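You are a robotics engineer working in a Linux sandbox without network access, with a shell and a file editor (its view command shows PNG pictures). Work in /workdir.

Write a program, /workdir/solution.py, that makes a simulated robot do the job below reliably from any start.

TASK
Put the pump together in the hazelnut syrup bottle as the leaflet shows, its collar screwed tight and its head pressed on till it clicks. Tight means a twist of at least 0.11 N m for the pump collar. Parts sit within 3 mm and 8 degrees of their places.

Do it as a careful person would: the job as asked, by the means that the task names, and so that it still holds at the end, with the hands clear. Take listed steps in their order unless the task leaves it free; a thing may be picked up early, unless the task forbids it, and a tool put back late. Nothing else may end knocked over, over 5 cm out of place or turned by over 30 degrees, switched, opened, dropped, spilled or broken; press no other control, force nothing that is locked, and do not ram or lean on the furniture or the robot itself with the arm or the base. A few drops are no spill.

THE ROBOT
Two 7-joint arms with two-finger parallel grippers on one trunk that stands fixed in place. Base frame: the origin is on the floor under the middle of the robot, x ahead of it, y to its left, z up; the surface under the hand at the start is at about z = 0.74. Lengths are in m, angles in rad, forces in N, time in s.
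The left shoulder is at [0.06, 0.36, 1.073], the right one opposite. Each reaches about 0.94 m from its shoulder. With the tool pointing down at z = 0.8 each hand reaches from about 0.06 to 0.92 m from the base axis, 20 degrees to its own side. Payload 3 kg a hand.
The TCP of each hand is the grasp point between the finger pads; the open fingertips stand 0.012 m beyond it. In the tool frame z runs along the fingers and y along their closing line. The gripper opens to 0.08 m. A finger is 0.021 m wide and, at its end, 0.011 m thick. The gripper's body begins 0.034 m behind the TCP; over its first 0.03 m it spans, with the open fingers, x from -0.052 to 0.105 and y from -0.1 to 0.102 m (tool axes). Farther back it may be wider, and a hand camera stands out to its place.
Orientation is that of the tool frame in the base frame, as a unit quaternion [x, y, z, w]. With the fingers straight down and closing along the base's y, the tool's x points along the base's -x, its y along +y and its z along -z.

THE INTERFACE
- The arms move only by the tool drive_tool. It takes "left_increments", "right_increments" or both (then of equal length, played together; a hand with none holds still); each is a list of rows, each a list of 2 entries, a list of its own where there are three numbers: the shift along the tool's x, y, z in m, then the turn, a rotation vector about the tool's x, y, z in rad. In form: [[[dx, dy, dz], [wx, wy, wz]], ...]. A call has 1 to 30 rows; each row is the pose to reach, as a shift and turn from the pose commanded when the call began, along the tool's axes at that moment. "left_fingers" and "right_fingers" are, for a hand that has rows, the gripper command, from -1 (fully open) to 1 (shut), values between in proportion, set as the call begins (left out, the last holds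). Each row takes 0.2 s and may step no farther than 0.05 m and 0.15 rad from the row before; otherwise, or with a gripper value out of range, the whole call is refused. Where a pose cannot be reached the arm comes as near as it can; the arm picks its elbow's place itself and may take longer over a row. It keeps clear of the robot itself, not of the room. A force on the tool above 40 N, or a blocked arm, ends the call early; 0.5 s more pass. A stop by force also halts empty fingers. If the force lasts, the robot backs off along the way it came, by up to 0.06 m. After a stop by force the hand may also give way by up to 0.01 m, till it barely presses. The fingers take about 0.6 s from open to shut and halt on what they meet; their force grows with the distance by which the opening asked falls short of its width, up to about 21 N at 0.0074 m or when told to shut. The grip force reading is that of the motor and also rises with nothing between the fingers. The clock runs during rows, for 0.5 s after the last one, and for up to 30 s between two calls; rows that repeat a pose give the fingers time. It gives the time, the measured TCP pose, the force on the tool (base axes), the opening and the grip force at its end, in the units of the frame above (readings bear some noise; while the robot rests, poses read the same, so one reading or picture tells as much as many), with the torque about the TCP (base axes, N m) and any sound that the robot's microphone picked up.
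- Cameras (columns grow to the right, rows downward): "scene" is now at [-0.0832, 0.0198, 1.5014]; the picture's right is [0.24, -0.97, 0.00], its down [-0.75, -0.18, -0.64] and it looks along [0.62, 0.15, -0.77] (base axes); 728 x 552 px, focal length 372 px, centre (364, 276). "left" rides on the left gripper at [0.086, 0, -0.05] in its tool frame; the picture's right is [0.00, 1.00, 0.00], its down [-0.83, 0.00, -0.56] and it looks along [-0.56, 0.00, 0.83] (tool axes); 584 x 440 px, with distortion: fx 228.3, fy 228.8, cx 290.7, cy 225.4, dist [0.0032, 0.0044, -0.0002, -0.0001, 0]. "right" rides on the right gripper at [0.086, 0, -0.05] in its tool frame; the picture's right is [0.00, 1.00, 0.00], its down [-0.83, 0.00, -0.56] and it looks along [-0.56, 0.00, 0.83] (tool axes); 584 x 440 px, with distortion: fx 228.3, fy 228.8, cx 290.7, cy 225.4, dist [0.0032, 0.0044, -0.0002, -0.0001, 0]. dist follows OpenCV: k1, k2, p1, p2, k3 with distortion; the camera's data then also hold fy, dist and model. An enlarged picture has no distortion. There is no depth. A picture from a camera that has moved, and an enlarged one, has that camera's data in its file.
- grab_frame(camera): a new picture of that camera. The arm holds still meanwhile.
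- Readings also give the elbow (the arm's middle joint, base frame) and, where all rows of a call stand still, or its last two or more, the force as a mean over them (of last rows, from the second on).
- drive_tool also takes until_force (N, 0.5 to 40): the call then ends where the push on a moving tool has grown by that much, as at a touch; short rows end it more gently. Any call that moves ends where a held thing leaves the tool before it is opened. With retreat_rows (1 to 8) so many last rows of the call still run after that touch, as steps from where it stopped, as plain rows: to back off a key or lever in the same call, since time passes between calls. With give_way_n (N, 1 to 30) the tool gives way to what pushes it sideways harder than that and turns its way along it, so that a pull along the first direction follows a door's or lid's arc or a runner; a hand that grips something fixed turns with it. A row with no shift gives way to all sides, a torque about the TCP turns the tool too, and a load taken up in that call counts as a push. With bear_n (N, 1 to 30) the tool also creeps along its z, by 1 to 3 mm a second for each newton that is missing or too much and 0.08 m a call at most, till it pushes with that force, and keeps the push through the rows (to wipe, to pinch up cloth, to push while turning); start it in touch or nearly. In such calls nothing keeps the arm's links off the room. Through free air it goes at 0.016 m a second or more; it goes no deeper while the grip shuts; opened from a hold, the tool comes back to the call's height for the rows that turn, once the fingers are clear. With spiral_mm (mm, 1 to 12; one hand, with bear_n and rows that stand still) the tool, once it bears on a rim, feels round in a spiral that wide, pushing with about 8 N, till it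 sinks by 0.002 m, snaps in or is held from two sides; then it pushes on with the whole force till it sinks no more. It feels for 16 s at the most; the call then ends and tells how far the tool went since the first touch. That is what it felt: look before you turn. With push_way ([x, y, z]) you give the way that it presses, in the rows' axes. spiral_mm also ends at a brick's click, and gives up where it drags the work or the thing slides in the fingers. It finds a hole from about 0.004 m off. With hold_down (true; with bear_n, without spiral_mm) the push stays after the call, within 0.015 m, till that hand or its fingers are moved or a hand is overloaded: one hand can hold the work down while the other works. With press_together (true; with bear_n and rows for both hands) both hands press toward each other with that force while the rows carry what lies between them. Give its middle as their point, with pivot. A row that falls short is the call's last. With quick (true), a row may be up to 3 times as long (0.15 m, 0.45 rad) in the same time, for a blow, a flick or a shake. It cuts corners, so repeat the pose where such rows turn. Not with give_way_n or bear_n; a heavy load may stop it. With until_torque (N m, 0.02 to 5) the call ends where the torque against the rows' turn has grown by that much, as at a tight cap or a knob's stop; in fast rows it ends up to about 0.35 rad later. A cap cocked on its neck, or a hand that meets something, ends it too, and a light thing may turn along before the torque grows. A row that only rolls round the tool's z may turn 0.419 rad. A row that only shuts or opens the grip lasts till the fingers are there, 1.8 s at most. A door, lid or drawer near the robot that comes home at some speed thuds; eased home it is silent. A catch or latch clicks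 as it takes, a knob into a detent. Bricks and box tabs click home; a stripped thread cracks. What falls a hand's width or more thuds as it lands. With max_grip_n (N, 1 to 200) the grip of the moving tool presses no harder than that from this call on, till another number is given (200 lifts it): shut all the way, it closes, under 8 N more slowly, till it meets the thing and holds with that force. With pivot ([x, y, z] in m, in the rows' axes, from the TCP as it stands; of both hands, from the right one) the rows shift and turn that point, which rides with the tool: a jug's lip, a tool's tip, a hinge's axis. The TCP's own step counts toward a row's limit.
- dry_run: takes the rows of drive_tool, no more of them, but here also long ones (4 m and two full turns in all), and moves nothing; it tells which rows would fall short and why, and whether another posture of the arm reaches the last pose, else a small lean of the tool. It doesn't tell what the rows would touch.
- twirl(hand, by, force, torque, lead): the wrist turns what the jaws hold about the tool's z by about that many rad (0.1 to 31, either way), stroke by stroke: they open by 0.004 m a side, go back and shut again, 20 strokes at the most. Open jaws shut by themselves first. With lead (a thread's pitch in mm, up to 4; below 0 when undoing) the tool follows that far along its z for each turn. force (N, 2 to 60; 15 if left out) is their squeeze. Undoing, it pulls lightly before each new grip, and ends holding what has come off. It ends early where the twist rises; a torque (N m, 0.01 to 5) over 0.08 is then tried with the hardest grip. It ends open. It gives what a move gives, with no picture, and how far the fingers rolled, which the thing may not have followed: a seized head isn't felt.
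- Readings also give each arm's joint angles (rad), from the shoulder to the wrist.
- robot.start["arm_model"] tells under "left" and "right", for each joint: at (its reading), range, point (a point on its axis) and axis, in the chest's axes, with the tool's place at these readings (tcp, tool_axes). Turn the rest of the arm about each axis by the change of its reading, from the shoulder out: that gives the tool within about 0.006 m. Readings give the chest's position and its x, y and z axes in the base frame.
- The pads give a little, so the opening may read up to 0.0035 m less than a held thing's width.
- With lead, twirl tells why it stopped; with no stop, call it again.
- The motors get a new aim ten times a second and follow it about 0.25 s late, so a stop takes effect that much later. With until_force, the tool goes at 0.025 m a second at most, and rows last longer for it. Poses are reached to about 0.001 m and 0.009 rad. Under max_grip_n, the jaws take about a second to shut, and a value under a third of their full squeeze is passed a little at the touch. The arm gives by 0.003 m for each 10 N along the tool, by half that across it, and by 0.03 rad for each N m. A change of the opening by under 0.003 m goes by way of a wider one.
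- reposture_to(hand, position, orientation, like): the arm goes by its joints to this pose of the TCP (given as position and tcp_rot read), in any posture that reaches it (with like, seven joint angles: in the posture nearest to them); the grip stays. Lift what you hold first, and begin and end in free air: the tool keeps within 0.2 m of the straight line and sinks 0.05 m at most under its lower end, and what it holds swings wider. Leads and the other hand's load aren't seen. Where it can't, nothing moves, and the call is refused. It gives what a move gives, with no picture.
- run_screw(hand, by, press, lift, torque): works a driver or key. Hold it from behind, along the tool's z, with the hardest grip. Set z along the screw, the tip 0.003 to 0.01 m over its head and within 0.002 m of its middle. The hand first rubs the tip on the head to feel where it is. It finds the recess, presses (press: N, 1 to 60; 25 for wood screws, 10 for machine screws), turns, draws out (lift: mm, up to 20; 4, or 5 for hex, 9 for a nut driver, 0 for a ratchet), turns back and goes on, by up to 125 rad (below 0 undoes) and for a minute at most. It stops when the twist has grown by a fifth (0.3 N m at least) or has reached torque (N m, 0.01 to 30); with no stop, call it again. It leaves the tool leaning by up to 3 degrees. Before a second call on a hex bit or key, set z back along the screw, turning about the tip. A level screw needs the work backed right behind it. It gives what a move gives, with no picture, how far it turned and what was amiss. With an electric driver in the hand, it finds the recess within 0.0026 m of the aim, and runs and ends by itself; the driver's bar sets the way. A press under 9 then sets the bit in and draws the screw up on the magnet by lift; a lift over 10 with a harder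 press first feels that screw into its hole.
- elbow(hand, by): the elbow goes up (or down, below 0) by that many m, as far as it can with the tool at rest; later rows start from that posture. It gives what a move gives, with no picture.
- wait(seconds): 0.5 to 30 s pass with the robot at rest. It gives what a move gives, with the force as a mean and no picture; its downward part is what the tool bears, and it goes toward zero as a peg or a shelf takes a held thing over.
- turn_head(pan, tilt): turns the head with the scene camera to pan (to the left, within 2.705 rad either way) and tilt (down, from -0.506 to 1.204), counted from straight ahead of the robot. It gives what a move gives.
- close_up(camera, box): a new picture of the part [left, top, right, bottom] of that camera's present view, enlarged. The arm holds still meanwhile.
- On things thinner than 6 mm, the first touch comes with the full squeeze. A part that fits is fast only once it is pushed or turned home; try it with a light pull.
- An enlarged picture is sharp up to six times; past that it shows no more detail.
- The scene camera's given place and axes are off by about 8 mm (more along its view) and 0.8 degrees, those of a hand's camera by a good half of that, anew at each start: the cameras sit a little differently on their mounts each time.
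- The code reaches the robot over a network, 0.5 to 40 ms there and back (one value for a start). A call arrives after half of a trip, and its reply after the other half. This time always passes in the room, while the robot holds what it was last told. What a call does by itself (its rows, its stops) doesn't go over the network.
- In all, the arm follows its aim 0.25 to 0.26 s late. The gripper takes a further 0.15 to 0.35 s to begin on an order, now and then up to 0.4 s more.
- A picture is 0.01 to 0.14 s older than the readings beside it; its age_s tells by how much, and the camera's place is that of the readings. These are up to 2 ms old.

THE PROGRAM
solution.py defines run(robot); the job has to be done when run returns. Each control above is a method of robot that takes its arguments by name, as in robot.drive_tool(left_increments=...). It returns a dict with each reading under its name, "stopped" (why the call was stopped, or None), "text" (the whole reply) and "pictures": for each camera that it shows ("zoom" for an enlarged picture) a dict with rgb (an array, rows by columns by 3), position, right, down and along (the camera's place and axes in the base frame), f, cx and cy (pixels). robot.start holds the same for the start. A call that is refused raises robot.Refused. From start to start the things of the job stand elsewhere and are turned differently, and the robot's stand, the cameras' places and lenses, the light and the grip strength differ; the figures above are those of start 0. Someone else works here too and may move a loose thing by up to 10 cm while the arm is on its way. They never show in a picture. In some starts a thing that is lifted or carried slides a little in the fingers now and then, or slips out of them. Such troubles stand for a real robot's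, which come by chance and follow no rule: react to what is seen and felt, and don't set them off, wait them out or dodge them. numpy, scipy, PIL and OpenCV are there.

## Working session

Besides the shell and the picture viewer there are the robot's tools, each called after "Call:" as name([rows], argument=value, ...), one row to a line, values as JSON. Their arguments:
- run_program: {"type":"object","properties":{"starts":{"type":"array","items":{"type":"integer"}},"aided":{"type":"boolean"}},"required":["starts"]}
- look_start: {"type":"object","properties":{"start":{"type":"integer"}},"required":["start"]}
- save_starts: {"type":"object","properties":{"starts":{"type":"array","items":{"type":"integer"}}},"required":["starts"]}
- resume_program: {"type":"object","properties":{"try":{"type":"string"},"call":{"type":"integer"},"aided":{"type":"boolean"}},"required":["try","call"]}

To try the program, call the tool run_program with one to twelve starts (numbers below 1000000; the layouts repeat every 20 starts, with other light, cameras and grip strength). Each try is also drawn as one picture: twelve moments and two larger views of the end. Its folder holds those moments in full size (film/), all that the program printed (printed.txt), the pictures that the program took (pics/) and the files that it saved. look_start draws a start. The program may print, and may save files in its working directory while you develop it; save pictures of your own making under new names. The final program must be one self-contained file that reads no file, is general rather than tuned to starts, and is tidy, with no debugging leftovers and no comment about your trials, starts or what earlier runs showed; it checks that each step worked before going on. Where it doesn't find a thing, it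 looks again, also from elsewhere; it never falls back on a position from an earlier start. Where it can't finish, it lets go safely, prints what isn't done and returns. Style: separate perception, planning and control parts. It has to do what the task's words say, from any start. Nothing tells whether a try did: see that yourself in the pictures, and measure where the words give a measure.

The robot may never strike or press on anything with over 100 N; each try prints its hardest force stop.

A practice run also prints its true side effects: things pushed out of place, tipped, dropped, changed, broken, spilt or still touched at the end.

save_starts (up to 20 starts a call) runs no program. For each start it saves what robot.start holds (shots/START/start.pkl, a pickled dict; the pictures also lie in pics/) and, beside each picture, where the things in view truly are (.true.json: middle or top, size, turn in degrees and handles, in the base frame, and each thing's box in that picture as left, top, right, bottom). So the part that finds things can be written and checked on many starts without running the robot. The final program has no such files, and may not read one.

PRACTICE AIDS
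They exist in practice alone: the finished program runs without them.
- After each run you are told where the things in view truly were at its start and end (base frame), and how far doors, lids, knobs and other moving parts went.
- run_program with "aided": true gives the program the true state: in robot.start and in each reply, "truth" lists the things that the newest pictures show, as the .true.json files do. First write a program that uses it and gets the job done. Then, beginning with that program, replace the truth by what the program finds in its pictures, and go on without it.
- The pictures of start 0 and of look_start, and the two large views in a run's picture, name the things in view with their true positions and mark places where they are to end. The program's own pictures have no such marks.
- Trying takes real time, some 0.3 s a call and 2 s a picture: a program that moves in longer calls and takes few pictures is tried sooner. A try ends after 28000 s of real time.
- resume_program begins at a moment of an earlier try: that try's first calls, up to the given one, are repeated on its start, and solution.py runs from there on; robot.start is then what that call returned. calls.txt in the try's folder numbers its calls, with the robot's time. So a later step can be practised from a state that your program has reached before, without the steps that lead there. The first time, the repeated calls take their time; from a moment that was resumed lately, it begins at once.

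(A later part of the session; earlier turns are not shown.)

```bash
cd /workdir; cat src/20_view.py src/25_find.py
```

```text
# ======================================================================================
# Perception: pictures, and fitting shapes to their edges
# ======================================================================================

# Straight edges of the finger on the tool's +y side, in mm from the middle of its pad; the pad's come first.
FINGER_EDGES = MM * np.array([
    [[8.89, 9.51, -5.2], [8.89, 9.46, 8]], [[7.3, 8.04, -6.73], [-7.3, 8.04, -6.73]],
    [[-8.83, 1, -6.23], [-8.83, 7.5, -6.23]], [[6.9, 1.5, 10.45], [6.9, 8, 10.45]],
    [[-8.83, 0.07, -5.2], [-8.83, 0.07, -0.7]], [[-8.94, 8.57, -7.73], [-11.56, 22.22, -30.73]],
    [[8.88, 16.44, -7.73], [9.68, 26.1, -23.73]], [[8.83, 14.35, -5.2], [8.83, 14.21, 8]],
    [[8.83, 1, -6.23], [8.83, 7.5, -6.23]]])
FINGERTIP = 0.012


def sample(image, pixels):
    """The image's values at an array of (column, row) places."""
    flat = np.asarray(pixels, np.float32).reshape(-1, 2)
    padded = np.vstack([flat, np.zeros((-len(flat) % 1024, 2), np.float32)]).reshape(-1, 1024, 2)
    values = cv2.remap(image, padded, None, cv2.INTER_LINEAR, borderMode=cv2.BORDER_REPLICATE)
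    return values.reshape(-1, *image.shape[2:])[:len(flat)].reshape(np.shape(pixels)[:-1] + image.shape[2:])


def blur(image, sigma):
    return cv2.GaussianBlur(np.asarray(image, np.float32), (0, 0), max(sigma, 0.3))


def ramp(values, low, high):
    return np.clip((values - low) / (high - low), 0, 1).astype(np.float32)


class View:
    """A picture of a hand's camera, with the tool's pose, the camera's mount on it and the fingers' opening.

    An enlarged picture may name the whole one that it is a part of, to judge its colours by.
    """

    def __init__(self, picture, tool, mount, opening, whole=None):
        self.rgb, self.whole = picture["rgb"], whole
        self.size = np.array(self.rgb.shape[1::-1])
        self.focal = np.array([picture["f"], picture.get("fy", picture["f"])])
        self.centre = np.array([picture["cx"], picture["cy"]]) - 0.4
        self.distortion = picture.get("dist", (0, 0))[:2]
        self.tool, self.camera, self.opening = tool, tool @ mount, opening

    def _stretch(self, plane):
        squared = np.minimum((plane ** 2).sum(-1, keepdims=True), 4)
        return 1 + self.distortion[0] * squared + self.distortion[1] * squared ** 2

    def project(self, points):
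        local = self.camera.local(points)
        plane = local[..., :2] / np.maximum(local[..., 2:], 1e-3)
        return self.centre + self.focal * plane * self._stretch(plane)

    def normals(self, points, tangents):
        """The picture's places of edge points, and the directions across the edges there."""
        pixels = self.project(points)
        return pixels, unit(self.project(points + 1e-4 * tangents) - pixels)[..., ::-1] * [1, -1]

    def at_height(self, pixels, z):
        seen = plane = (np.asarray(pixels, float) - self.centre) / self.focal
        for _ in range(3):
            plane = seen / self._stretch(plane)
        rays = np.concatenate([plane, np.ones_like(plane[..., :1])], -1) @ self.camera.R.T
        return self.camera.p + rays * (z - self.camera.p[2]) / np.minimum(rays[..., 2:], -1e-3)

    def scale(self, point):
        """Pixels for each metre at that point."""
        return self.focal[0] / max(self.camera.local(point)[2], 0.02)

    def contains(self, pixels):
        return ((pixels > 3) & (pixels < self.size - 4)).all(-1)

    def sees(self, points):
        """Which points lie in the picture and not behind the own fingers or palm."""
        local, eye = self.tool.local(points), self.tool.local(self.camera.p)
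        seen = self.contains(self.project(points))
        rays = local - eye
        for x in np.linspace(-0.011, 0.010, 5):
            share = (x - eye[0]) / np.minimum(rays[..., 0], -1e-6)
            beside = np.abs(eye[1] + share * rays[..., 1]) - self.opening / 2
            z = eye[2] + share * rays[..., 2]
            finger = (beside > -0.5 * MM) & (beside < 0.016 - 0.7 * np.minimum(z + 0.005, 0)) & (z < FINGERTIP)
            seen &= (share > 1.02) | ~(finger | (z < -0.03))
        return seen

    @cached_property
    def smooth(self):
        return blur(self.rgb, 0.8)

    @cached_property
    def tones(self):
        return tones(self)

    def grain(self, sigma):
        """For each pixel the way that edges near it run, as cosine and sine of twice their normal's angle."""
        shrink = max(1.0, sigma / 3)
        image = blur(self.rgb, 0.6 * shrink)
        dx, dy = (cv2.Sobel(image, -1, *order) * shrink / 8 for order in ((1, 0), (0, 1)))
        xx, yy, xy = ((a * b).mean(2) for a, b in ((dx, dx), (dy, dy), (dx, dy)))
        way = np.dstack([xx - yy, 2 * xy]) / (xx + yy + 6)[..., None]
        return blur(way, sigma) * math.sqrt(1 + (sigma / shrink / 1.5) ** 2)

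    def edges(self, points, tangents, reach):
        """Looks across each expected edge for a real one; gives its place, the normal and its strength."""
        pixels, normals = self.normals(points, tangents)
        reach = max(2, round(reach))
        offsets = np.arange(-reach - 1, reach + 2)
        line = pixels[:, None] + offsets[:, None] * normals[:, None]
        along = normals[:, None, ::-1] * [1, -1]
        profile = sum(sample(self.smooth, line + shift * along) for shift in (-1.5, 0, 1.5)) / 3
        slope = np.sqrt((((profile[:, 2:] - profile[:, :-2]) / 2) ** 2).mean(-1))
        peak = (slope[:, 1:-1] >= slope[:, :-2]) & (slope[:, 1:-1] > slope[:, 2:])
        merit = peak * np.sqrt(slope[:, 1:-1]) * np.exp(-(offsets[2:-2] / reach) ** 2)
        rows, best = np.arange(len(points)), merit.argmax(1)
        before, top, after = (slope[rows, best + k] for k in range(3))
        offset = offsets[best + 2] + np.clip((before - after) / np.minimum(2 * (before - 2 * top + after), -1e-9), -1, 1)
        strength = top * (merit.max(1) > 0) * self.contains(pixels)
        return pixels + offset[:, None] * normals, normals, strength


def finger_edges(opening, count, edges=FINGER_EDGES):
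    shares = np.linspace(0, 1, count)[:, None]
    points = (edges[:, :1] + shares * (edges[:, 1:] - edges[:, :1]) + [0, opening / 2, 0]).reshape(-1, 3)
    tangents = np.repeat(unit(edges[:, 1] - edges[:, 0]), count, 0)
    return np.vstack([points, points * [1, -1, 1]]), np.vstack([tangents, tangents * [1, -1, 1]])


def rough_mount(picture, nominal, opening):
    """Shifts the camera's nominal mount till the dark finger pads lie where the picture shows them."""
    view = View(picture, Pose(np.zeros(3)), nominal, opening)
    grey = np.log(blur(view.rgb.mean(2), 1.0) + 10)
    points, tangents = finger_edges(opening, 4, FINGER_EDGES[:5])
    pixels, normals = view.normals(points, tangents)
    pads = view.project(np.outer(np.sign(points[:, 1]), [0, opening / 2 + 0.004, 0]) + 0.002 * UP)
    outward = normals * np.sign(((pixels - pads) * normals).sum(1, keepdims=True))
    shifts = lattice(span(14, 1), span(14, 1), span(21, 1.5) + 3) * MM @ nominal.R.T
    pixels = view.project(points - shifts[:, None])
    contrast = np.clip(sample(grey, pixels + 2.5 * outward) - sample(grey, pixels - 2.5 * outward), -0.6, 0.6)
    return Pose(nominal.p + shifts[contrast.mean(1).argmax()], nominal.R)


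def refine_mount(shots, mount, reaches):
    """Fits the mount to the fingers' edges in (picture, opening) pairs; also gives the share of edges met."""
    views = [View(picture, Pose(np.zeros(3)), mount, opening) for picture, opening in shots]
    openings = sorted({view.opening for view in views})

    def mounted(x):
        return mount @ Pose(x[:3] * MM, turn(x[3:6] * MM))

    def expected(x, view):
        view.camera = mounted(x)
        return finger_edges(view.opening + x[6 + openings.index(view.opening)] * MM, 12)

    def misses(x, found):
        return np.concatenate([((view.project(expected(x, view)[0]) - pixels) * normals).sum(1)[strength > 1.5]
                               for view, (pixels, normals, strength) in zip(views, found)])

    def residuals(x, found, soft):
        miss = misses(x, found) / soft
        return np.r_[np.sign(miss) * soft * np.sqrt(np.log1p(miss ** 2)), x[3:6] / 16, x[6:] * 5]

    x = np.zeros(6 + len(openings))
    for reach in reaches:
        found = [view.edges(*expected(x, view), reach) for view in views]
        x = least_squares(residuals, x, args=(found, reach / 6)).x
    return mounted(x), float(np.mean(np.abs(misses(x, found)) < 0.6))


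class Match(NamedTuple):
    """A fitted pose, the share of the visible outline that meets edges, and the share that is visible."""
    pose: Pose
    support: float
    visible: float


def moved(pose, pivot, change):
    """The pose after a shift and a turn about the pivot, both in the outer frame's axes."""
    rotation = turn(change[3:])
    return Pose(rotation @ (pose.p - pivot) + pivot + change[:3], rotation @ pose.R)


def outline(view, shape, pose, step, screens=()):
    """The shape's edges that the view can see past the screens, which are (shape, pose) pairs."""
    points, tangents = shape.contour(pose.local(view.camera.p), step)
    points, tangents = pose(points), tangents @ pose.R.T
    seen = view.sees(points)
    for other, place in screens:
        seen &= ~other.hides(place.local(points), place.local(view.camera.p))
    return points[seen], tangents[seen], seen.mean()


def scan(view, shape, starts, changes, softness, keep, tone=None, screens=()):
    """Tries each change on each starting pose; gives the best poses of different starts, with their scores."""
    grain = view.grain(softness * view.scale(starts[0](shape.middle)))
    rotations, ranking = turn(changes[:, 3:]).transpose(0, 2, 1), []
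    for start in starts:
        pivot = start(shape.middle)

        def places(points):
            return view.project((points - pivot) @ rotations + pivot + changes[:, None, :3])

        points, tangents, _ = outline(view, shape, start, 2.5 * MM, screens)
        if len(points) < 8:
            continue
        nx, ny = view.normals(points, tangents)[1].T
        score = (sample(grain, places(points)) * np.column_stack([nx * nx - ny * ny, 2 * nx * ny])).sum(2).mean(1)
        if tone is not None:
            score = score + sample(tone, places(start(shape.core))).mean(1)
        ranking.append((float(score.max()), moved(start, pivot, changes[score.argmax()])))
    return sorted(ranking, key=lambda entry: -entry[0])[:keep]


def fit(views, shape, pose, leeway, reaches=(2.0, 1.2, 0.8, 0.5, 0.4), screens=()):
    """Draws the pose onto the edges in the views. The leeway is the spread allowed for shift and turn."""
    pivot, start, change = pose(shape.middle), pose, np.zeros(6)
    for reach in reaches:
        slopes, misses, softs, met, visible = [], [], [], [], []
        for view in views:
            points, tangents, share = outline(view, shape, pose, 1.0 * MM, screens)
            visible.append(share)
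            if not len(points):
                continue
            scale = view.scale(pivot)
            pixels, normals, strength = view.edges(points, tangents, max(reach * MM * scale, 3))
            here = view.project(points)
            across = np.column_stack([((view.project(points + 1e-5 * axis) - here) * normals).sum(1) / 1e-5
                                      for axis in np.eye(3)])
            noise = math.hypot(0.4, 0.08 * MM * scale)
            miss, clear = ((pixels - here) * normals).sum(1) / noise, strength > 1.2
            slopes.append(np.hstack([across, np.cross(points - pose(shape.middle), across)])[clear] / noise)
            misses.append(miss[clear])
            softs.append(np.full(clear.sum(), max(1.0, reach * MM * scale / 4 / noise)))
            met.append(clear & (np.abs(miss) < 2))
        if sum(map(len, misses)) < 8:
            return Match(pose, 0.0, 0.0)
        slope, miss, soft = np.vstack(slopes), np.concatenate(misses), np.concatenate(softs)
        step = np.zeros(6)
        for _ in range(5):
            weight = 40 * len(views) / len(miss) / (1 + ((miss - slope @ step) / soft) ** 2)
            step = np.linalg.solve((slope.T * weight) @ slope + np.diag(1 / leeway ** 2),
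                                   (slope.T * weight) @ miss - change / leeway ** 2)
        change = change + step
        pose = moved(start, pivot, change)
    return Match(pose, float(np.concatenate(met).mean()), float(max(visible)))


def leeway(sideways, upward, tilt, yaw):
    return np.array([sideways * MM, sideways * MM, upward * MM, tilt * DEG, tilt * DEG, yaw * DEG])



# ======================================================================================
# Perception: finding things on the table
# ======================================================================================

CELL = 0.005
CELLS_X, CELLS_Y = np.arange(0.15, 1.05, CELL), np.arange(-0.5, 0.5, CELL)
WORK_AREA = np.array([[0.22, -0.42], [0.88, 0.42]])


def table_colour(view):
    """The logarithm of the table's colour in this picture."""
    if view.whole is not None:
        pixels = lattice(*(np.arange(8, size - 8, 12) for size in view.size))
        there = sample(view.whole.smooth, view.whole.project(view.at_height(pixels, TABLE)))
        return table_colour(view.whole) + np.median(np.log((sample(view.smooth, pixels) + 4) / (there + 4)), 0)
    spots = lattice(np.arange(0.38, 0.72, 0.01), np.arange(-0.28, 0.38, 0.01), TABLE)
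    spots = spots[view.sees(spots)]
    samples = sample(view.smooth, view.project(spots)) if len(spots) > 30 else view.smooth[::8, ::8].reshape(-1, 3)
    samples = np.log(samples + 4)
    colour = np.median(samples, 0)
    for _ in range(4):
        weights = np.exp(-((samples - colour) ** 2).sum(1) / 0.25 ** 2) + 1e-9
        colour = weights @ samples / weights.sum()
    return colour


def tones(view):
    """How much each pixel looks like each kind of thing, judged against the table."""
    colour = (np.log(view.smooth + 4) - table_colour(view)).astype(np.float32)
    bright, warm = colour.mean(2), colour[..., 0] - colour[..., 2]
    patch = 0.003 * view.scale(view.at_height(view.size / 2, TABLE))
    dx, dy = (cv2.Sobel(bright, -1, *order) / 8 for order in ((1, 0), (0, 1)))
    xx, yy, xy = (blur(a * b, patch) for a, b in ((dx, dx), (dy, dy), (dx, dy)))
    crossing = np.sqrt(np.maximum((xx + yy) / 2 - np.hypot((xx - yy) / 2, xy), 0))
    busy = blur(ramp(np.hypot(dx, dy), 0.015, 0.05), patch)
    return {"pale": ramp(bright, 0.15, 0.35) * ramp(-warm, -0.3, -0.2),
            "amber": ramp(warm, 0.22, 0.38) * ramp(-bright, -0.2, 0),
            "ivory": ramp(warm, 0.07, 0.14) * ramp(-warm, -0.32, -0.24) * ramp(bright, -0.3, -0.1),
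            "blue": ramp(-warm, 0.25, 0.55),
            "dark": ramp(-bright, 0.25, 0.55) * ramp(-np.abs(warm), -0.25, -0.12),
            "wiry": busy * ramp(crossing, 0.006, 0.025) * ramp(-blur(bright, patch), -0.35, -0.15)}


def pattern(thing):
    """Points of the thing that should show its tone, and points round it that should not."""
    if thing is LEAFLET:
        inner = lattice([0.01, 0.03, 0.06], np.linspace(-0.2, 0.2, 11), 0)
        inner[:, 2] = inner[:, 0] * math.tan(60 * DEG)
        return inner, np.vstack([lattice(-0.012, np.linspace(-0.2, 0.2, 11), 0),
                                 lattice([0.0, 0.01, 0.02], [-0.22, 0.22], 0)])
    if thing is STAND:
        along = np.linspace(-0.02, 0.176, 9)
        return (lattice(along, [-0.029, 0.029], STAND_HEIGHT),
                np.vstack([lattice(along, [-0.046, 0.046], STAND_HEIGHT),
                           lattice([-0.037, 0.193], span(0.03, 0.015), STAND_HEIGHT)]))
    angles = np.arange(12) * math.tau / 12
    ring = np.column_stack([np.cos(angles), np.sin(angles), 0 * angles])
    if thing is BOTTLE:
        return np.vstack([0.018 * ring[::3] + z * UP for z in (0.01, 0.05, 0.095, 0.115)]), 0.05 * ring
    inner, outer = (0.004, 0.024) if thing is SPRING else (0.007, 0.032)
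    return inner * ring[::2] + 0.014 * UP, outer * ring + 0.014 * UP


def sweep(layers, inner, outer, yaws, outer_weight):
    """Scores each table cell for the pattern; layers are (view, tone, mask). Gives the best score and its yaw."""
    planes = {}
    for z in np.unique(np.r_[inner[:, 2], outer[:, 2]]):
        points, plane = lattice(CELLS_X, CELLS_Y, TABLE + z), 0
        for view, tone, mask in layers:
            pixels = view.project(points)
            seen = view.sees(points) * sample(mask, pixels)
            plane = plane + np.column_stack([sample(tone, pixels) * seen, seen])
        planes[z] = np.pad(plane.reshape(len(CELLS_X), len(CELLS_Y), 2), ((50, 50), (50, 50), (0, 0))).astype(np.float32)

    def mean(points):
        total = sum(planes[z][i:i + len(CELLS_X), j:j + len(CELLS_Y)]
                    for (i, j), z in zip(np.rint(points[:, :2] / CELL).astype(int) + 50, points[:, 2]))
        return total[..., 0] / np.maximum(total[..., 1], 0.6 * len(points))

    scores = np.array([mean(inner @ about_z(yaw).T) - outer_weight * mean(outer @ about_z(yaw).T) for yaw in yaws])
    return scores.max(0), np.asarray(yaws)[scores.argmax(0)]


def clear_of(view, known):
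    """A mask of the pixels that none of the known things, given with their poses, covers."""
    mask = np.ones(view.rgb.shape[:2], np.float32)
    for thing, pose in known.items():
        points = thing.shape.skin
        if thing is STAND:
            continue
        if thing is BARREL:
            points = points[points[:, 2] > 0.08]
        pixels = np.clip(view.project(pose(points)), -5000, 5000).astype(np.int32)
        hull = cv2.convexHull(pixels)
        cv2.fillConvexPoly(mask, hull, 0)
        cv2.polylines(mask, [hull], True, 0, max(1, round(0.008 * view.scale(pose.p))))
    return mask


def seeds(thing, views, known, count):
    """The likeliest places of the thing in the views, best first, as (score, pose on the table)."""
    layers = [(view, view.tones[thing.tone], clear_of(view, known)) for view in views]
    yaws = {LEAFLET: span(30 * DEG, 2 * DEG), STAND: span(90 * DEG, 3 * DEG) - math.pi / 2}.get(thing, [0.0])
    small = isinstance(thing, Part)
    score, yaw = sweep(layers, *pattern(thing), yaws, 1.5 if small else 1.0)
    places = lattice(CELLS_X, CELLS_Y, TABLE).reshape(*score.shape, 3)
    if thing is LEAFLET:
        score[np.abs(places[..., 1]) > 0.35] = -1
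    else:
        score[((places[..., :2] < WORK_AREA[0]) | (places[..., :2] > WORK_AREA[1])).any(-1)] = -1
    found = []
    while len(found) < count and score.max() > 0.02:
        cell = np.unravel_index(score.argmax(), score.shape)
        found.append((float(score[cell]), Pose(places[cell], about_z(yaw[cell]))))
        score[np.linalg.norm(places - places[cell], axis=-1) < 0.028] = -1
    return found


def resting(thing, rotation, place, level):
    """The thing's pose at that rotation with its middle over the place and its lowest point on the level."""
    middle, lowest = rotation @ thing.shape.middle, (thing.shape.skin @ rotation[2]).min()
    return Pose(np.array([place[0] - middle[0], place[1] - middle[1], level - lowest]), rotation)


def stand_gap(stand, point):
    """How far the point lies outside the stand's plate; below zero inside."""
    low, high = STAND.shape.wire[:, :2].min(0), STAND.shape.wire[:, :2].max(0)
    local = stand.local(point)[:2]
    return float(np.maximum(low - local, local - high).max())


def on_ray(view, thing, rotation, point, level):
    """The thing resting on the level, its middle on the line of sight to the point."""
    height = resting(thing, rotation, point, level)(thing.shape.middle)[2]
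    return resting(thing, rotation, view.at_height(view.project(point), height), level)


def supported(view, thing, pose, known):
    """The poses that look like this one in the view and rest on the table or on the stand's plate."""
    for level, side in ((TABLE, 1), (TABLE + STAND_HEIGHT, -1)):
        candidate = on_ray(view, thing, pose.R, pose(thing.shape.middle), level)
        gap = stand_gap(known[STAND], candidate(thing.shape.middle)) if STAND in known else 1.0
        if side * gap > -0.003:
            yield candidate


def screens_of(known, thing):
    return [(other.shape, pose) for other, pose in known.items() if other is not thing and other is not LEAFLET]


def is_lying(pose):
    return abs(pose.axis[2]) < 0.7


def spun(thing, pose):
    """The pose, and for the spring also its other turns about its own axis, which are hard to tell apart."""
    return [pose @ Pose(np.zeros(3), about_z(k * math.tau / 6)) for k in range(6 if thing is SPRING else 1)]


def track(view, thing, pose, screens, reach, slack=leeway(2, 0.2, 0.5, 5), rises=0):
    """Fits the thing to the view, within the reach of where it is expected to rest and at one of the rises."""
    step = max(0.4 * MM, reach / 8)
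    yaws = span(9 * DEG, 3 * DEG) if thing is HEAD or is_lying(pose) else span(4 * DEG, DEG) if thing is STAND else 0
    changes = lattice(span(reach, step), span(reach, step), rises, 0, 0, yaws)
    starts = scan(view, thing.shape, spun(thing, pose), changes, 0.8 * step, 2, screens=screens)
    reaches = (max(1.2, 1.5 * step / MM), 0.8, 0.5, 0.4)
    return max((fit([view], thing.shape, start, slack, reaches, screens) for _, start in starts),
               key=lambda match: match.support, default=Match(pose, 0.0, 0.0))


def credit(view, thing, match):
    """How well the match explains the picture, by its outline and its tone."""
    core = match.pose(thing.shape.core)
    tone = sample(view.tones[thing.tone], view.project(core))[view.sees(core)]
    return match.support * math.sqrt(tone.mean() if len(tone) else 0)


def identify(views, thing, point, known):
    """The best pose of the thing at rest near the point as the first view sees it, and its credit in all views."""
    view, screens, verdicts = views[0], screens_of(known, thing), [(0.0, None)]
    shifts = lattice(span(0.02, 2 * MM), span(0.02, 2 * MM), 0, 0, 0, 0)
    for tilt in thing.tilts:
        count = 24 if thing is HEAD or tilt % 180 else 1
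        rotations = [about_z(k * math.tau / count) @ turn([tilt * DEG, 0, 0]) for k in range(count)]
        starts = [on_ray(view, thing, rotation, point, TABLE) for rotation in rotations]
        for _, rough in scan(view, thing.shape, starts, shifts, 1.3 * MM, 2, view.tones[thing.tone], screens):
            for start in supported(view, thing, rough, known):
                first = track(view, thing, start, screens, 3 * MM)
                if credit(view, thing, first) < 0.5 * max(verdict[0] for verdict in verdicts):
                    continue
                matches = [first] + [track(other, thing, first.pose, screens, 4 * MM) for other in views[1:]]
                shown = np.array([match.visible for match in matches]) ** 2
                credits = [credit(each, thing, match) for each, match in zip(views, matches)]
                best = matches[np.argmax(credits * shown)]
                verdicts.append((float(shown @ credits / max(shown.sum(), 0.5)), best.pose))
    return max(verdicts, key=lambda verdict: verdict[0])


def find_hold(view, part, hold):
    """Fits the part in the fingers, near the hold that is expected; the view's frame must be the tool's."""
    changes = lattice(span(4 * MM, MM), 0, span(12 * MM, MM), 0, span(15 * DEG, 3 * DEG), 0)
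    if abs(hold.axis[0]) > 0.7:
        changes = changes[:, [2, 1, 0, 3, 4, 5]]
    spins = span(20 * DEG, 5 * DEG) if part is HEAD else [0]
    starts = [start @ Pose(np.zeros(3), about_z(spin)) for start in spun(part, hold) for spin in spins]
    slack = np.array([1.5 * MM, 0.5 * MM, 1.5 * MM, 0.7 * DEG, 3 * DEG, 0.7 * DEG])
    slack[3:] += 8 * DEG * np.abs(hold.axis) * [1, 0, 1]
    starts = [hold] + [start for _, start in scan(view, part.shape, starts, changes, 0.7 * MM, 2)]
    matches = [fit([view], part.shape, start, slack, (1.2, 0.8, 0.5, 0.4)) for start in starts]
    return max(matches, key=lambda match: match.support - 10 * length(match.pose.p - hold.p))


def label_evidence(view, bottle):
    """Round the bottle, degree by degree: how far the view speaks for the pale label (+) or bare glass (-)."""
    angles = np.arange(360) * DEG
    outward = np.column_stack([np.cos(angles), np.sin(angles), 0 * angles])
    points = bottle.p + 0.0295 * outward[:, None] + np.arange(0.026, 0.078, 0.002)[:, None] * UP
    colour = np.log(sample(view.smooth, view.project(points)) + 4)
    redness = np.percentile(colour[..., 0] - colour[..., 2], 30, axis=1)
    facing = (unit((view.camera.p - points[:, 0]) * [1, 1, 0]) * outward).sum(1)
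    table = table_colour(view)
    return np.clip((0.33 - redness + table[0] - table[2]) / 0.1, -1, 1) * ramp(facing, 0.3, 0.6) * view.sees(points).all(1)


def label_heading(evidence):
    """The heading of the label's middle, and how much better it explains the evidence than 10 degrees aside."""
    label = np.where(np.abs(wrap(np.arange(360) * DEG)) < LABEL_HALF_ANGLE, 1.0, -1.0)
    scores = np.array([evidence @ np.roll(label, shift) for shift in range(360)])
    best = int(scores.argmax())
    return wrap(best * DEG), float(scores[best] - np.roll(scores, -best)[10:-9].max())
```

```bash
cd /workdir; cat src/30_plan.py
```

```text
# ======================================================================================
# Planning: stances, the arms' reach, obstacles, routes and grasps
# ======================================================================================

DOWN = np.diag([-1.0, 1.0, -1.0])
TIP_CORNERS = lattice([-0.0105, 0.0105], 0, FINGERTIP)
FULL_OPENING = 0.08
HOVER = 0.04


class Stance(NamedTuple):
    """Where the TCP is and how the hand is turned.

    At zero angles the fingers point down and the camera is on the robot's side; a lean above zero lowers the camera.
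    """
    p: np.ndarray
    yaw: float = 0.0
    lean: float = 0.0
    roll: float = 0.0

    @property
    def tool(self):
        return Pose(self.p, about_z(self.yaw) @ about_y(-self.lean) @ DOWN @ about_z(self.roll))

    def at(self, p):
        return self._replace(p=np.asarray(p, float))

    def raised(self, height):
        return self.at(self.p + height * UP)

    def matching(self, tool):
        """The stance with this roll, and angles near these, that gives the tool's pose."""
        rotation = tool.R @ about_z(-self.roll) @ DOWN
        yaw = self.yaw + wrap(heading(rotation[:, 1]) - math.pi / 2 - self.yaw)
        forward = about_z(-yaw) @ rotation[:, 0]
        return Stance(tool.p, yaw, self.lean + wrap(math.atan2(forward[2], forward[0]) - self.lean), self.roll)

    def towards(self, goal, step, angle):
        """Evenly spaced stances up to the goal, no farther apart than the step and the angle."""
        start, change = np.r_[self.p, self[1:]], np.r_[goal.p, goal[1:]] - np.r_[self.p, self[1:]]
        count = max(1, math.ceil(max(length(change[:3]) / step,
                                     math.hypot(change[4], abs(change[3]) + abs(change[5])) / angle)))
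        return [Stance(row[:3], *row[3:]) for row in start + change * np.arange(1, count + 1)[:, None] / count]


def box_surface(x, y, z, step):
    axes = [np.linspace(low, high, 2 + int((high - low) / step)) for low, high in (x, y, z)]
    points = lattice(*axes)
    return points[((points == points.min(0)) | (points == points.max(0))).any(1)]


def with_radius(points, radius):
    return np.column_stack([points, np.full(len(points), radius)])


FINGER = np.vstack([lattice(np.linspace(-wide, wide, 5), np.linspace(0, thick, 4), z) for z, wide, thick in MM * np.array(
    [(12, 10.5, 12), (6, 10.5, 14.3), (0, 10.5, 14.3), (-6, 10.5, 16), (-13, 11, 20), (-20, 11, 24), (-28, 11.5, 27)])])
HAND_BODY = np.vstack([
    with_radius(box_surface((-0.032, 0.032), (-0.102, 0.102), (-0.105, -0.034), 0.011), 0.005),
    with_radius(box_surface((-0.052, -0.028), (-0.017, 0.017), (-0.078, -0.036), 0.009), 0.005),
    with_radius(box_surface((0.03, 0.105), (-0.018, 0.018), (-0.071, -0.036), 0.009), 0.005),
    with_radius(lattice(0, 0, [-0.13, -0.17, -0.21, -0.25]), 0.06),
    with_radius(lattice(0, -0.06, -0.128), 0.04)])


def hand_balls(opening):
    """The hand as balls in the tool's frame, rows of x, y, z and a radius that includes the margin to keep."""
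    finger = FINGER + [0, opening / 2, 0]
    return np.vstack([with_radius(np.vstack([finger, finger * [1, -1, 1]]), 0.001), HAND_BODY])


class Block(NamedTuple):
    """An obstacle: a box with the given half sizes, grown sideways by the radius."""
    pose: Pose
    half: np.ndarray
    radius: float = 0.0

    @classmethod
    def between(cls, low, high, frame=Pose(np.zeros(3)), radius=0.0):
        return cls(frame @ Pose(np.add(low, high) / 2), np.subtract(high, low) / 2, radius)

    def distance(self, points):
        x, y, z = (np.abs(self.pose.local(points)) - self.half).T
        flat = np.hypot(np.maximum(x, 0), np.maximum(y, 0)) + np.minimum(np.maximum(x, y), 0) - self.radius
        return np.hypot(np.maximum(flat, 0), np.maximum(z, 0)) + np.minimum(np.maximum(flat, z), 0)


def blocks_of(thing, pose):
    shape = thing.shape
    if thing is LEAFLET:
        return [Block.between((0, -0.215, 0), (0.2, 0.215, 0.31), pose @ Pose(np.zeros(3), about_y(30 * DEG)))]
    blocks = [Block.between((0, 0, low[1]), (0, 0, high[1]), pose, max(low[0], high[0]))
              for low, high in zip(shape.profile, shape.profile[1:]) if high[1] - low[1] > MM]
    if len(shape.wire):
        blocks.append(Block.between(shape.wire.min(0) - shape.wire_radius, shape.wire.max(0) + shape.wire_radius, pose))
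    if thing is STAND:
        blocks.append(Block.between((0.054, 0, 0), (0.152, 0, 0.026), pose, 0.012))
    return blocks


ROBOT_BLOCKS = [Block.between((-0.3, -0.36, 0), (0.06, 0.36, 1.15), radius=0.1)]
NEIGHBOURS_TALL = [Block.between((0.3, 0.52, 0), (1.2, 1.2, 0.98)), Block.between((0.7, 0.42, 0), (1.2, 1.2, 1.02)),
                   Block.between((0.7, -1.2, 0), (1.2, -0.48, 1.02))]
NEIGHBOURS_LOW = [Block.between((0.3, 0.39, 0), (1.2, 1.2, 0.775)), Block.between((0.3, -1.2, 0), (1.2, -0.46, 0.83))]


class Room:
    """The obstacles, made from the known things and the neighbours' workplaces on either side."""

    def __init__(self, known, wary=True):
        self.blocks = [block for thing, pose in known.items() for block in blocks_of(thing, pose)]
        self.blocks += ROBOT_BLOCKS + NEIGHBOURS_TALL + (NEIGHBOURS_LOW if wary else [])
        tops = [pose(thing.shape.skin)[:, 2].max() for thing, pose in known.items() if thing is not LEAFLET]
        self.ceiling = max([TABLE + 0.16, *tops]) + 0.02

    def clearance(self, balls, enough=0.015):
        """The least gap between the balls and the obstacles, up to what counts as enough."""
        points, radii = balls[:, :3], balls[:, 3]
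        if (points[:, 2] - radii).min() < TABLE:
            return -1.0
        middle = (points.min(0) + points.max(0)) / 2
        extent = (np.linalg.norm(points - middle, axis=1) + radii).max()
        near = [block for block in self.blocks if block.distance(middle[None])[0] < extent + enough]
        return min([enough] + [(block.distance(points) - radii).min() for block in near])

    def hand_clearance(self, stance, opening):
        balls = hand_balls(opening)
        return self.clearance(np.column_stack([stance.tool(balls[:, :3]), balls[:, 3]]))

    def route(self, start, goal, load, extra=0.0):
        """Corners of a way up over all loose things, across and down; the load is points in the tool's frame."""
        balls = np.vstack([hand_balls(FULL_OPENING), with_radius(load, 0)])
        depth = max((balls[:, 3] - balls[:, :3] @ stance.tool.R[2]).max()
                    for stance in [start] + start.towards(goal, 1, 0.3))
        safe = self.ceiling + depth + extra
        return [start.raised(max(0, safe - start.p[2])), goal.raised(max(0, safe - goal.p[2])), goal]


class Arm:
    """An arm's kinematics. Like the robot, it follows the tool with the least motion of its joints."""

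    def __init__(self, model, chest):
        self.readings, self.limits = np.array(model["at"]), np.array(model["range"])
        self.points, self.axes = chest(model["point"]), unit(model["axis"]) @ chest.R.T
        self.tool = chest @ Pose(np.array(model["tcp"]), np.array(model["tool_axes"]).T)
        self.skews = np.array([np.cross(np.eye(3), axis) for axis in self.axes])

    def forward(self, joints):
        """The tool's pose, and a point on and the direction of each joint's axis."""
        angles = (joints - self.readings)[:, None, None]
        turns = np.eye(3) + np.sin(angles) * self.skews + (1 - np.cos(angles)) * self.skews @ self.skews
        rotation, shift, points, axes = np.eye(3), np.zeros(3), np.empty((7, 3)), np.empty((7, 3))
        for k in range(7):
            points[k], axes[k] = rotation @ self.points[k] + shift, rotation @ self.axes[k]
            rotation = rotation @ turns[k]
            shift = points[k] - rotation @ self.points[k]
        return Pose(shift, rotation) @ self.tool, points, axes

    def solve(self, joints, goal):
        """The joints that reach the goal from these, or None where they fall short or come near a limit."""
        for _ in range(6):
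            tool, points, axes = self.forward(joints)
            miss = np.r_[goal.p - tool.p, 0.3 * turn_of(goal.R @ tool.R.T)]
            if length(miss) < 1.5 * MM:
                free = np.minimum(joints - self.limits[:, 0], self.limits[:, 1] - joints)
                return joints if free.min() > 0.08 and joints[3] > 0.65 else None
            slope = np.vstack([np.cross(axes, tool.p - points).T, 0.3 * axes.T])
            joints = joints + slope.T @ np.linalg.solve(slope @ slope.T + 1e-4 * np.eye(6), miss)
        return None

    def follow(self, joints, corners, room, opening):
        """The joints at the end of a way through the corners, or None if it is out of reach or blocked."""
        way = [stance for a, b in zip(corners, corners[1:]) for stance in a.towards(b, 0.05, 0.25)]
        postures = []
        for stance in way:
            joints = self.solve(joints, stance.tool)
            if joints is None:
                return None
            postures.append(joints)
        for stance, posture in zip(way[::-1], postures[::-1]):
            elbow, wrist = self.forward(posture)[1][[3, 5]]
            if room.clearance(with_radius(np.linspace(wrist, (elbow + wrist) / 2, 4), 0.07)) < 0:
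                return None
            if length((stance.p - corners[0].p)[:2]) > 0.01 and room.hand_clearance(stance, opening) < 0:
                return None
        return joints


class Grasp(NamedTuple):
    """A way to grip a part: the stance, the opening on the way there, the part's width there and its pose in the tool."""
    stance: Stance
    opening: float
    width: float
    hold: Pose


def grip_on(part, pose):
    return part.from_side if is_lying(pose) else part.from_top if pose.axis[2] > 0 else part.from_foot


def grasp_at(part, pose, yaw, lean, spare):
    """The grasp of the resting part at these angles, its fingers opened by the spare beyond the part's width."""
    grip, stance = grip_on(part, pose), Stance(pose.p, yaw, lean)
    outward = -pose.axis if grip is part.from_foot else pose.axis
    tips = TIP_CORNERS @ stance.tool.R.T
    p = pose.on_axis(grip.limit) + outward * ((-tips @ outward).max() + 0.8 * MM)
    floor = pose(part.shape.skin)[:, 2].min() + 1.5 * MM
    stance = stance.at(p).raised(max(0, floor - p[2] - tips[:, 2].min()))
    return Grasp(stance, grip.width + spare, grip.width, stance.tool.inverse() @ pose)


def end_for_end(part, pose):
    return pose @ Pose(part.shape.height * UP, np.diag([1.0, -1.0, -1.0]))


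def grasps(part, pose, room):
    """Yields each free grasp of the resting part with its cost."""
    if grip_on(part, pose) is None:
        return
    if is_lying(pose):
        poses = [pose, end_for_end(part, pose)] if part is SPRING else [pose]
        options = [(each, heading(each.axis) + yaw, lean * DEG)
                   for each in poses for yaw in (0, math.pi) for lean in (0, -10, -20, 10)]
    else:
        yaws = span(180 * DEG, 15 * DEG)[1:]
        if part is HEAD and pose.axis[2] > 0:
            yaws = np.add.outer([0, math.pi], span(24 * DEG, 12 * DEG)).ravel() + heading(pose.R[:, 0])
        options = [(pose, yaw, lean * DEG) for yaw in yaws for lean in (0, -15, 15, -30, 30)]
    for each, yaw, lean in options:
        for spare in (0.016, 0.009):
            grasp = grasp_at(part, each, wrap(yaw), lean, spare)
            gap = room.hand_clearance(grasp.stance, grasp.opening)
            if gap > 0:
                yield 4 * abs(lean) + 150 * max(0, 0.012 - gap) + 60 * (0.016 - spare), grasp
                break


def regrasp(part, pose, grasp):
    """The same kind of grasp for the part's newly measured pose."""
    before = grasp.stance.tool @ grasp.hold
    if before.axis @ pose.axis < 0:
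        pose = end_for_end(part, pose)
    column = 2 if is_lying(pose) else 0
    turned = wrap(heading(pose.R[:, column]) - heading(before.R[:, column])) if column or part is HEAD else 0
    return grasp_at(part, pose, grasp.stance.yaw + turned, grasp.stance.lean, grasp.opening - grasp.width)


def centred(hold):
    """The hold after the flat pads have pushed the part's axis into the plane between them."""
    axis = unit(hold.axis * [1, 0, 1])
    return Pose(hold.p * [1, 0, 1], turn(np.cross(hold.axis, axis)) @ hold.R)


def backed(stance, distance):
    return stance.at(stance.p - distance * stance.tool.axis)


def takings(part, pose, yaw):
    """Yields, with their costs, the grasps of a hand at that yaw on the top of a part that is held out level."""
    level = Stance(pose.on_axis(part.from_top.limit + FINGERTIP + 0.005), yaw, -math.pi / 2)
    level = level._replace(yaw=yaw + wrap(heading(pose.axis) - yaw), lean=-math.acos(pose.axis[2]))
    spout = heading(level.tool.R.T @ pose.R[:, 0])
    for roll in wrap(np.add.outer([0, math.pi], span(20 * DEG, 10 * DEG)).ravel() + spout) if part is HEAD else [0]:
        stance = level._replace(roll=roll)
        cost = abs(roll) + 2 * abs(math.sin(roll - spout)) * (part is HEAD)
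        yield cost, Grasp(stance, part.from_top.width + 0.02, part.from_top.width, stance.tool.inverse() @ pose)


def upright_lean(hold):
    """The lean of the hand at which the held part stands upright."""
    return math.atan2(-hold.axis[0], -hold.axis[2])


def carrying(hold, yaw, foot):
    """The stance at this yaw that holds the part upright with its foot at that place."""
    stance = Stance(np.zeros(3), yaw, upright_lean(hold))
    return stance.at(foot - stance.tool(hold.p))


def spout_yaw(hold, spout):
    """The hand's yaw at which the upright head's spout has that heading."""
    return wrap(spout - heading(carrying(hold, 0, np.zeros(3)).tool.R @ hold.R[:, 0]))


def release_height(part, hold):
    """The height of the part's foot when it is let go: at its seat, unless the fingers would meet the rim first."""
    tips = carrying(hold, 0, np.zeros(3)).tool(TIP_CORNERS)[:, 2].min()
    return TABLE + max(part.seat + (THREAD_DEPTH if part is COLLAR else 0), part.rim + 1.2 * MM - tips)


def placings(hold, foot, near, spout=None):
    """Stances that hold the part upright on the foot, those near the given yaw first."""
    yaws = span(300 * DEG, 20 * DEG) if spout is None else spout_yaw(hold, spout) + span(math.tau, math.tau)
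    return [carrying(hold, yaw, foot) for yaw in sorted(yaws, key=lambda yaw: abs(yaw - near))]


def free_spots(room):
    """Places on the table to set a part down on, the roomiest first."""
    spots = lattice(np.arange(0.42, 0.62, 0.04), span(0.16, 0.04), TABLE)
    gaps = [room.clearance(with_radius(spot + np.outer([0.005, 0.05, 0.1], UP), 0), 0.11) for spot in spots]
    return spots[np.argsort(np.abs(spots[:, 1]) / 10 - np.array(gaps))][:8]
```

```bash
cd /workdir; cat src/40_control.py src/50_scene.py
```

```text
# ======================================================================================
# Control: the hands and their cameras
# ======================================================================================

FAST, GENTLE, CREEP = 0.035, 0.012, 0.003
CALIBRATION_BOXES = {0.04: ([100, 265, 332, 440], [252, 265, 484, 440]),
                     FULL_OPENING: ([60, 265, 292, 440], [292, 265, 524, 440])}


class Hand:
    """One arm with its gripper and camera. It keeps its stance, and the part that it holds with that part's hold."""

    def __init__(self, robot, side, readings):
        self.robot, self.side, self.readings = robot, side, readings
        self.sign = 1 if side == "left" else -1
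        chest = Pose(np.array(readings["chest position"]), np.array(readings["chest axes"]).T)
        self.arm = Arm(readings["arm_model"][side], chest)
        self.stance = Stance(np.zeros(3)).matching(self.tool)
        self.lookout = Stance(np.array([0.35, 0.17 * self.sign, 1.09]))
        self.rest = Stance(np.array([0.36, 0.55 * self.sign, 1.15]))
        self.ready_joints = self.joints
        self.part = self.hold = None
        self.lens = robot.start["pictures"][side]
        axes = Rotation.from_matrix(np.column_stack([self.lens[name] for name in ("right", "down", "along")]))
        self.mount = self.tool.inverse() @ Pose(np.array(self.lens["position"]), axes.as_matrix())

    def read(self, name):
        return np.array(self.readings[f"{self.side}_{name}"], float)

    @property
    def tool(self):
        return Pose(self.read("position"), Rotation.from_quat(self.read("tcp_rot")).as_matrix())

    @property
    def joints(self):
        return self.read("joint angles")

    @property
    def width(self):
        return float(self.read("width"))

    @property
    def load(self):
        return self.hold(self.part.shape.skin) if self.part else np.zeros((0, 3))

    def spare_turn(self, way):
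        """How far the wrist of the hand pointing down can still turn counterclockwise (1) or clockwise (-1)."""
        return way * (self.arm.limits[6, int(way > 0)] - self.joints[6]) - 0.35

    def drive(self, rows, opening=None, near=None, **options):
        """Plays rows of shift and turn; tells whether the call ran to its end."""
        options[f"{self.side}_increments"] = [[list(map(float, half)) for half in row] for row in rows]
        if opening is not None:
            options[f"{self.side}_fingers"] = 1 - 2 * min(opening, FULL_OPENING) / FULL_OPENING
        self.readings.update(self.robot.drive_tool(**options))
        tool = self.tool
        nearest = min(near or [self.stance], key=lambda s: length(s.p - tool.p) + length(s.tool.R - tool.R))
        self.stance = nearest.matching(tool)
        return not self.readings["stopped"]

    def stay(self, rows=1, **options):
        return self.drive(np.zeros((rows, 2, 3)), **options)

    def move(self, *corners, step=FAST, **options):
        """Goes straight from corner to corner; tells whether it was not stopped on the way."""
        way = []
        for corner in corners:
            leg = (way[-1] if way else self.stance).towards(corner, step, 0.12)
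            way += way[-1:] * (len(leg) > 1) + leg
        for first in range(0, len(way), 22):
            tool, batch = self.tool, way[first:first + 22]
            rows = [(tool.local(stance.p), turn_of(tool.R.T @ stance.tool.R)) for stance in batch]
            if not self.drive(rows, near=batch, **options):
                return False
        return True

    def go(self, *corners, step=FAST, **options):
        """A move through free air, which has to arrive."""
        if not self.move(*corners, step=step, **options):
            raise Setback(f"the {self.side} hand was stopped: {self.readings['stopped']}")
        if length(self.tool.p - corners[-1].p) > 0.008:
            raise Setback(f"the {self.side} hand fell short")

    def settle(self, goal):
        """Goes to the goal and corrects what is left of the arm's error."""
        for _ in range(4):
            self.go(goal, step=GENTLE)
            if length(self.tool.p - goal.p) < 0.4 * MM:
                break

    def way_to(self, goal, room, opening, start=None, joints=None, load=None):
        """The corners of a free way to the goal and the joints there, or None."""
        start, joints = start or self.stance, self.joints if joints is None else joints
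        for extra in (0, 0.08):
            corners = room.route(start, goal, self.load if load is None else load, extra)
            end = self.arm.follow(joints, [start] + corners, room, opening)
            if end is not None:
                return corners, end
        return None

    def travel(self, goal, room):
        """Goes over the loose things to the goal, by way of the ready posture where there is no direct way."""
        way = self.way_to(goal, room, self.width)
        if way is None:
            self.straighten(room)
            way = self.way_to(goal, room, self.width)
        if way is None:
            raise Setback(f"the {self.side} hand has no way to its goal")
        self.go(*way[0])

    def straighten(self, room):
        """Rises and takes the ready posture at the lookout."""
        self.move(room.route(self.stance, self.lookout, self.load, 0.06)[0])
        orientation = Rotation.from_matrix(self.lookout.tool.R).as_quat()
        try:
            self.readings.update(self.robot.reposture_to(hand=self.side, position=self.lookout.p.tolist(),
                                                         orientation=orientation.tolist(), like=self.ready_joints.tolist()))
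        except self.robot.Refused as refusal:
            raise Setback(f"the {self.side} arm cannot take its ready posture: {refusal}")
        self.stance = self.lookout.matching(self.tool)

    def set_opening(self, opening):
        """Opens or shuts the fingers and waits till they rest."""
        self.stay(opening=opening)
        for _ in range(3):
            before = self.width
            self.stay()
            if abs(self.width - before) < 0.3 * MM:
                break

    def grip(self, width):
        """Shuts the fingers; tells whether something about that wide is between them."""
        self.set_opening(0)
        return -0.004 < self.width - width < 0.003

    def let_go(self, spare=0.014):
        self.part = self.hold = None
        self.set_opening(self.width + spare)

    def twist(self, count):
        """The twist that the hand puts on its work, clockwise from above, as a mean of so many readings."""
        torques = []
        for _ in range(count):
            self.readings.update(self.robot.wait(seconds=0.5))
            torques.append(self.read("ft_torque")[2])
        return float(np.mean(torques))

    def view(self, picture, whole=None):
        return View(picture, self.tool, self.mount, self.width + (MM if self.part else 0), whole)

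    def whole_view(self):
        return self.view(self.robot.grab_frame(camera=self.side)["pictures"][self.side])

    def close_view(self, points, margin, whole=None):
        """An enlarged picture of the points, with so much room round them."""
        lens = self.view(self.lens)
        pixels = np.clip(lens.project(points), 0, lens.size)
        needed = np.ptp(pixels, axis=0) + 2 * margin * lens.scale(np.mean(points, 0))
        half = lens.size / 2 * np.clip((needed / lens.size).max(), 1 / 6, 0.95)
        centre = np.clip((pixels.min(0) + pixels.max(0)) / 2, half, lens.size - half)
        box = np.rint(np.r_[centre - half, centre + half]).astype(int).tolist()
        return self.view(self.robot.close_up(camera=self.side, box=box)["pictures"]["zoom"], whole)

    def calibrate(self):
        """Finds the camera's true mount from the own fingers; tells whether that worked."""
        shots = []
        for opening, boxes in CALIBRATION_BOXES.items():
            self.set_opening(opening)
            shots += [(self.robot.close_up(camera=self.side, box=box)["pictures"]["zoom"], opening) for box in boxes]
        whole = self.robot.grab_frame(camera=self.side)["pictures"][self.side]
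        mount, _ = refine_mount([(whole, FULL_OPENING)], rough_mount(whole, self.mount, FULL_OPENING), (5, 4))
        mount, share = refine_mount(shots, mount, (6, 4, 4))
        if share > 0.55:
            self.mount = mount
        return share > 0.55


# ======================================================================================
# The scene: what is known of the things, kept up to date through the hands' cameras
# ======================================================================================

SURE = {BOTTLE: 0.45, BARREL: 0.4, SPRING: 0.38, PLUNGER: 0.7, COLLAR: 0.5, HEAD: 0.5}
SEARCH_ORDER = (LEAFLET, STAND, BOTTLE, BARREL, HEAD, COLLAR, PLUNGER, SPRING)


class Scene:
    """The poses of the things that stand about, and of the parts that are in the bottle."""

    def __init__(self):
        self.poses = {}
        self.fitted = []

    def room(self, wary=True):
        return Room(self.poses, wary)

    def screens(self, thing, hand=None):
        held = [(hand.part.shape, hand.tool @ hand.hold)] if hand and hand.part else []
        hollow = [BOTTLE, *self.fitted] if thing in self.fitted else []
        inside = hollow[hollow.index(thing) + 1:] if thing is BARREL and hollow else []
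        return screens_of({other: pose for other, pose in self.poses.items() if other is not SPRING or other not in inside},
                          thing) + held

    def put_bottle(self, pose):
        """Notes the bottle's pose; what is in it goes along."""
        shift = (pose.p - self.poses.get(BOTTLE, pose).p) * [1, 1, 0]
        self.poses[BOTTLE] = Pose(np.r_[pose.p[:2], TABLE])
        for part in self.fitted:
            self.poses[part] = Pose(self.poses[part].p + shift, self.poses[part].R)

    def seat_of(self, part):
        return self.poses[BOTTLE].p + part.seat * UP

    @property
    def tip(self):
        """The thing whose top the next part goes onto or into."""
        return PLUNGER if PLUNGER in self.fitted else BARREL if BARREL in self.fitted else BOTTLE

    @property
    def mouth(self):
        return self.poses[self.tip].on_axis(self.tip.shape.height)

    def survey(self, hands, things):
        """Checks or finds the things from where the hands are; gives those that were not found."""
        wholes, missing = [hand.whole_view() for hand in hands], []
        for thing in (thing for thing in SEARCH_ORDER if thing in things):
            if thing in self.poses and self._still_there(hands, thing):
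                continue
            known = {other: pose for other, pose in self.poses.items()
                     if other is not thing and (thing is not BOTTLE or other not in self.fitted)}
            pose = self._spot(hands, wholes, thing, known)
            if pose is None:
                missing.append(thing)
                if thing is not BOTTLE:
                    self.poses.pop(thing, None)
            elif thing is BOTTLE:
                self.put_bottle(pose)
            else:
                self.poses[thing] = pose
        return missing

    def _still_there(self, hands, thing):
        if thing is LEAFLET:
            return True
        pose = self.poses[thing]
        for hand in hands:
            view = hand.close_view(pose(thing.shape.skin), 0.02)
            match = track(view, thing, pose, self.screens(thing, hand), 4 * MM)
            if match.visible > 0.5 and match.support > (0.45 if thing is SPRING else 0.55):
                return length(match.pose.p - pose.p) < 0.005
        return False

    def _spot(self, hands, wholes, thing, known):
        if thing in (LEAFLET, STAND):
            score, pose = max(seeds(thing, wholes, known, 1), default=(0, None), key=lambda seed: seed[0])
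            if score < 0.55:
                return None
            if thing is LEAFLET:
                return Pose(pose((0.01, 0, 0)), pose.R)
            matches = [track(hand.close_view(pose(thing.shape.skin), 0.02), thing, pose, [], 8 * MM) for hand in hands]
            return max(matches, key=lambda match: match.support * match.visible).pose
        best = (0.0, None)
        for first, view, point in self._leads(hands, wholes, thing, known):
            size = thing.shape.height / 2 + 0.05
            others = [hand.close_view([point], size, whole) for hand, whole in zip(hands, wholes) if hand is not first]
            best = max(best, identify([view] + others, thing, point, known), key=lambda verdict: verdict[0])
            if best[0] > SURE[thing]:
                break
        return best[1] if best[0] > 0.65 * SURE[thing] else None

    @staticmethod
    def _leads(hands, wholes, thing, known):
        """Yields places worth a close look, each with the hand that saw it and that hand's enlarged picture."""
        size = thing.shape.height / 2 + 0.05
        if thing is BOTTLE or thing is BARREL and STAND in known:
            feet = ([pose.p for _, pose in seeds(thing, wholes, known, 2)] if thing is BOTTLE
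                    else [known[STAND].p + STAND_HEIGHT * UP])
            for foot, (hand, whole) in itertools.product(feet, zip(hands, wholes)):
                yield hand, hand.close_view([foot + thing.shape.height / 2 * UP], size, whole), foot + thing.shape.middle
        if thing is BOTTLE:
            return
        leads = [(score, pose.p + 0.014 * UP, hand, whole) for hand, whole in zip(hands, wholes)
                 for score, pose in seeds(thing, [whole], known, 8 if thing is SPRING else 3) if score > 0.25]
        examined = []
        for _, point, hand, whole in sorted(leads, key=lambda lead: -lead[0]):
            if any(other is hand and view.contains(view.project(point + lattice([-0.02, 0.02], [-0.02, 0.02], 0))).all()
                   for other, view in examined):
                continue
            view = hand.close_view([point], size, whole)
            examined.append((hand, view))
            for score, pose in seeds(thing, [view], known, 2 if thing is SPRING else 1):
                if score > (0.5 if thing is SPRING else 0.3):
                    yield hand, view, pose.p + 0.014 * UP

    def check_bottle_roughly(self, hand):
        """Makes sure that the bottle shows nowhere but where it is known to be."""
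        known = {LEAFLET: self.poses[LEAFLET]} if LEAFLET in self.poses else {}
        for score, pose in seeds(BOTTLE, [hand.whole_view()], known, 1):
            if score > 0.5 and length(pose.p - self.poses[BOTTLE].p) > 0.035:
                raise Setback("the bottle has been moved")

    def check_stand(self, hand):
        pose = self.poses[STAND]
        match = track(hand.close_view(pose(STAND.shape.skin), 0.01), STAND, pose, self.screens(STAND, hand), 4 * MM)
        if match.visible > 0.4 and match.support > 0.6:
            self.poses[STAND] = match.pose

    def check_part(self, hand, part, reach):
        """Measures a loose part anew from close by."""
        pose = self.poses[part]
        view = hand.close_view(pose(part.shape.skin), reach + 0.008)
        slack = leeway(2, 0.2, 2 if part is BARREL else 0.5, 10)
        starts = [pose] + [other for other in supported(view, part, pose, self.poses) if abs(other.p[2] - pose.p[2]) > 0.006]
        matches = [track(view, part, start, self.screens(part), reach, slack) for start in starts]
        match = max(matches, key=lambda match: match.support + 0.03 * (match is matches[0]))
        if match.visible < 0.25:
            return pose
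        if match.support < 0.3:
            raise Setback(f"the {part.name} is not where it was")
        self.poses[part] = match.pose
        return match.pose

    def check_bottle(self, hand, reach=6 * MM):
        pose = self.poses[BOTTLE]
        view = hand.close_view(pose(BOTTLE.shape.skin), reach + 0.005)
        match = track(view, BOTTLE, pose, self.screens(BOTTLE, hand), reach, leeway(2, 0.1, 0.1, 5))
        if match.visible > 0.25:
            if match.support < 0.3:
                raise Setback("the bottle is not where it was")
            self.put_bottle(match.pose)

    def check_mouth(self, hand):
        """Measures the bottle and then the top of what is in it."""
        self.check_bottle(hand)
        tip = self.tip
        if tip is not BOTTLE:
            view = hand.close_view([self.mouth, self.mouth - 0.02 * UP], 0.018)
            slack = leeway(1.5, 0.2, 2 if tip is PLUNGER else 0.5, 5)
            match = track(view, tip, self.poses[tip], self.screens(tip, hand), 3 * MM, slack)
            if match.visible > 0.5 and match.support < 0.3:
                raise Setback(f"the {tip.name} does not show in the bottle")
            if match.visible > 0.3 and match.support > 0.3:
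                self.poses[tip] = match.pose

    def check_hold(self, hand):
        """Measures how the hand holds its part."""
        part = hand.part
        view = hand.close_view(hand.tool(hand.load), 0.014)
        view.tool, view.camera = Pose(np.zeros(3)), hand.mount
        match = find_hold(view, part, hand.hold)
        if match.support < 0.25:
            raise Setback(f"the {part.name} does not show in the fingers")
        hand.hold = match.pose

    def check_seat(self, hand, part, expected, rises):
        """Measures a part in the bottle, at one of the rises over its expected pose; gives its pose or None."""
        self.check_bottle(hand)
        expected = Pose(np.r_[self.mouth[:2] if part is HEAD else self.poses[BOTTLE].p[:2], expected.p[2]], expected.R)
        points = expected(part.shape.skin)
        view = hand.close_view(points[points[:, 2] > TABLE + 0.13], 0.02)
        match = track(view, part, expected, self.screens(part), 1.6 * MM, leeway(0.7, 2, 2, 10), rises)
        return match.pose if match.support > 0.3 else None
```

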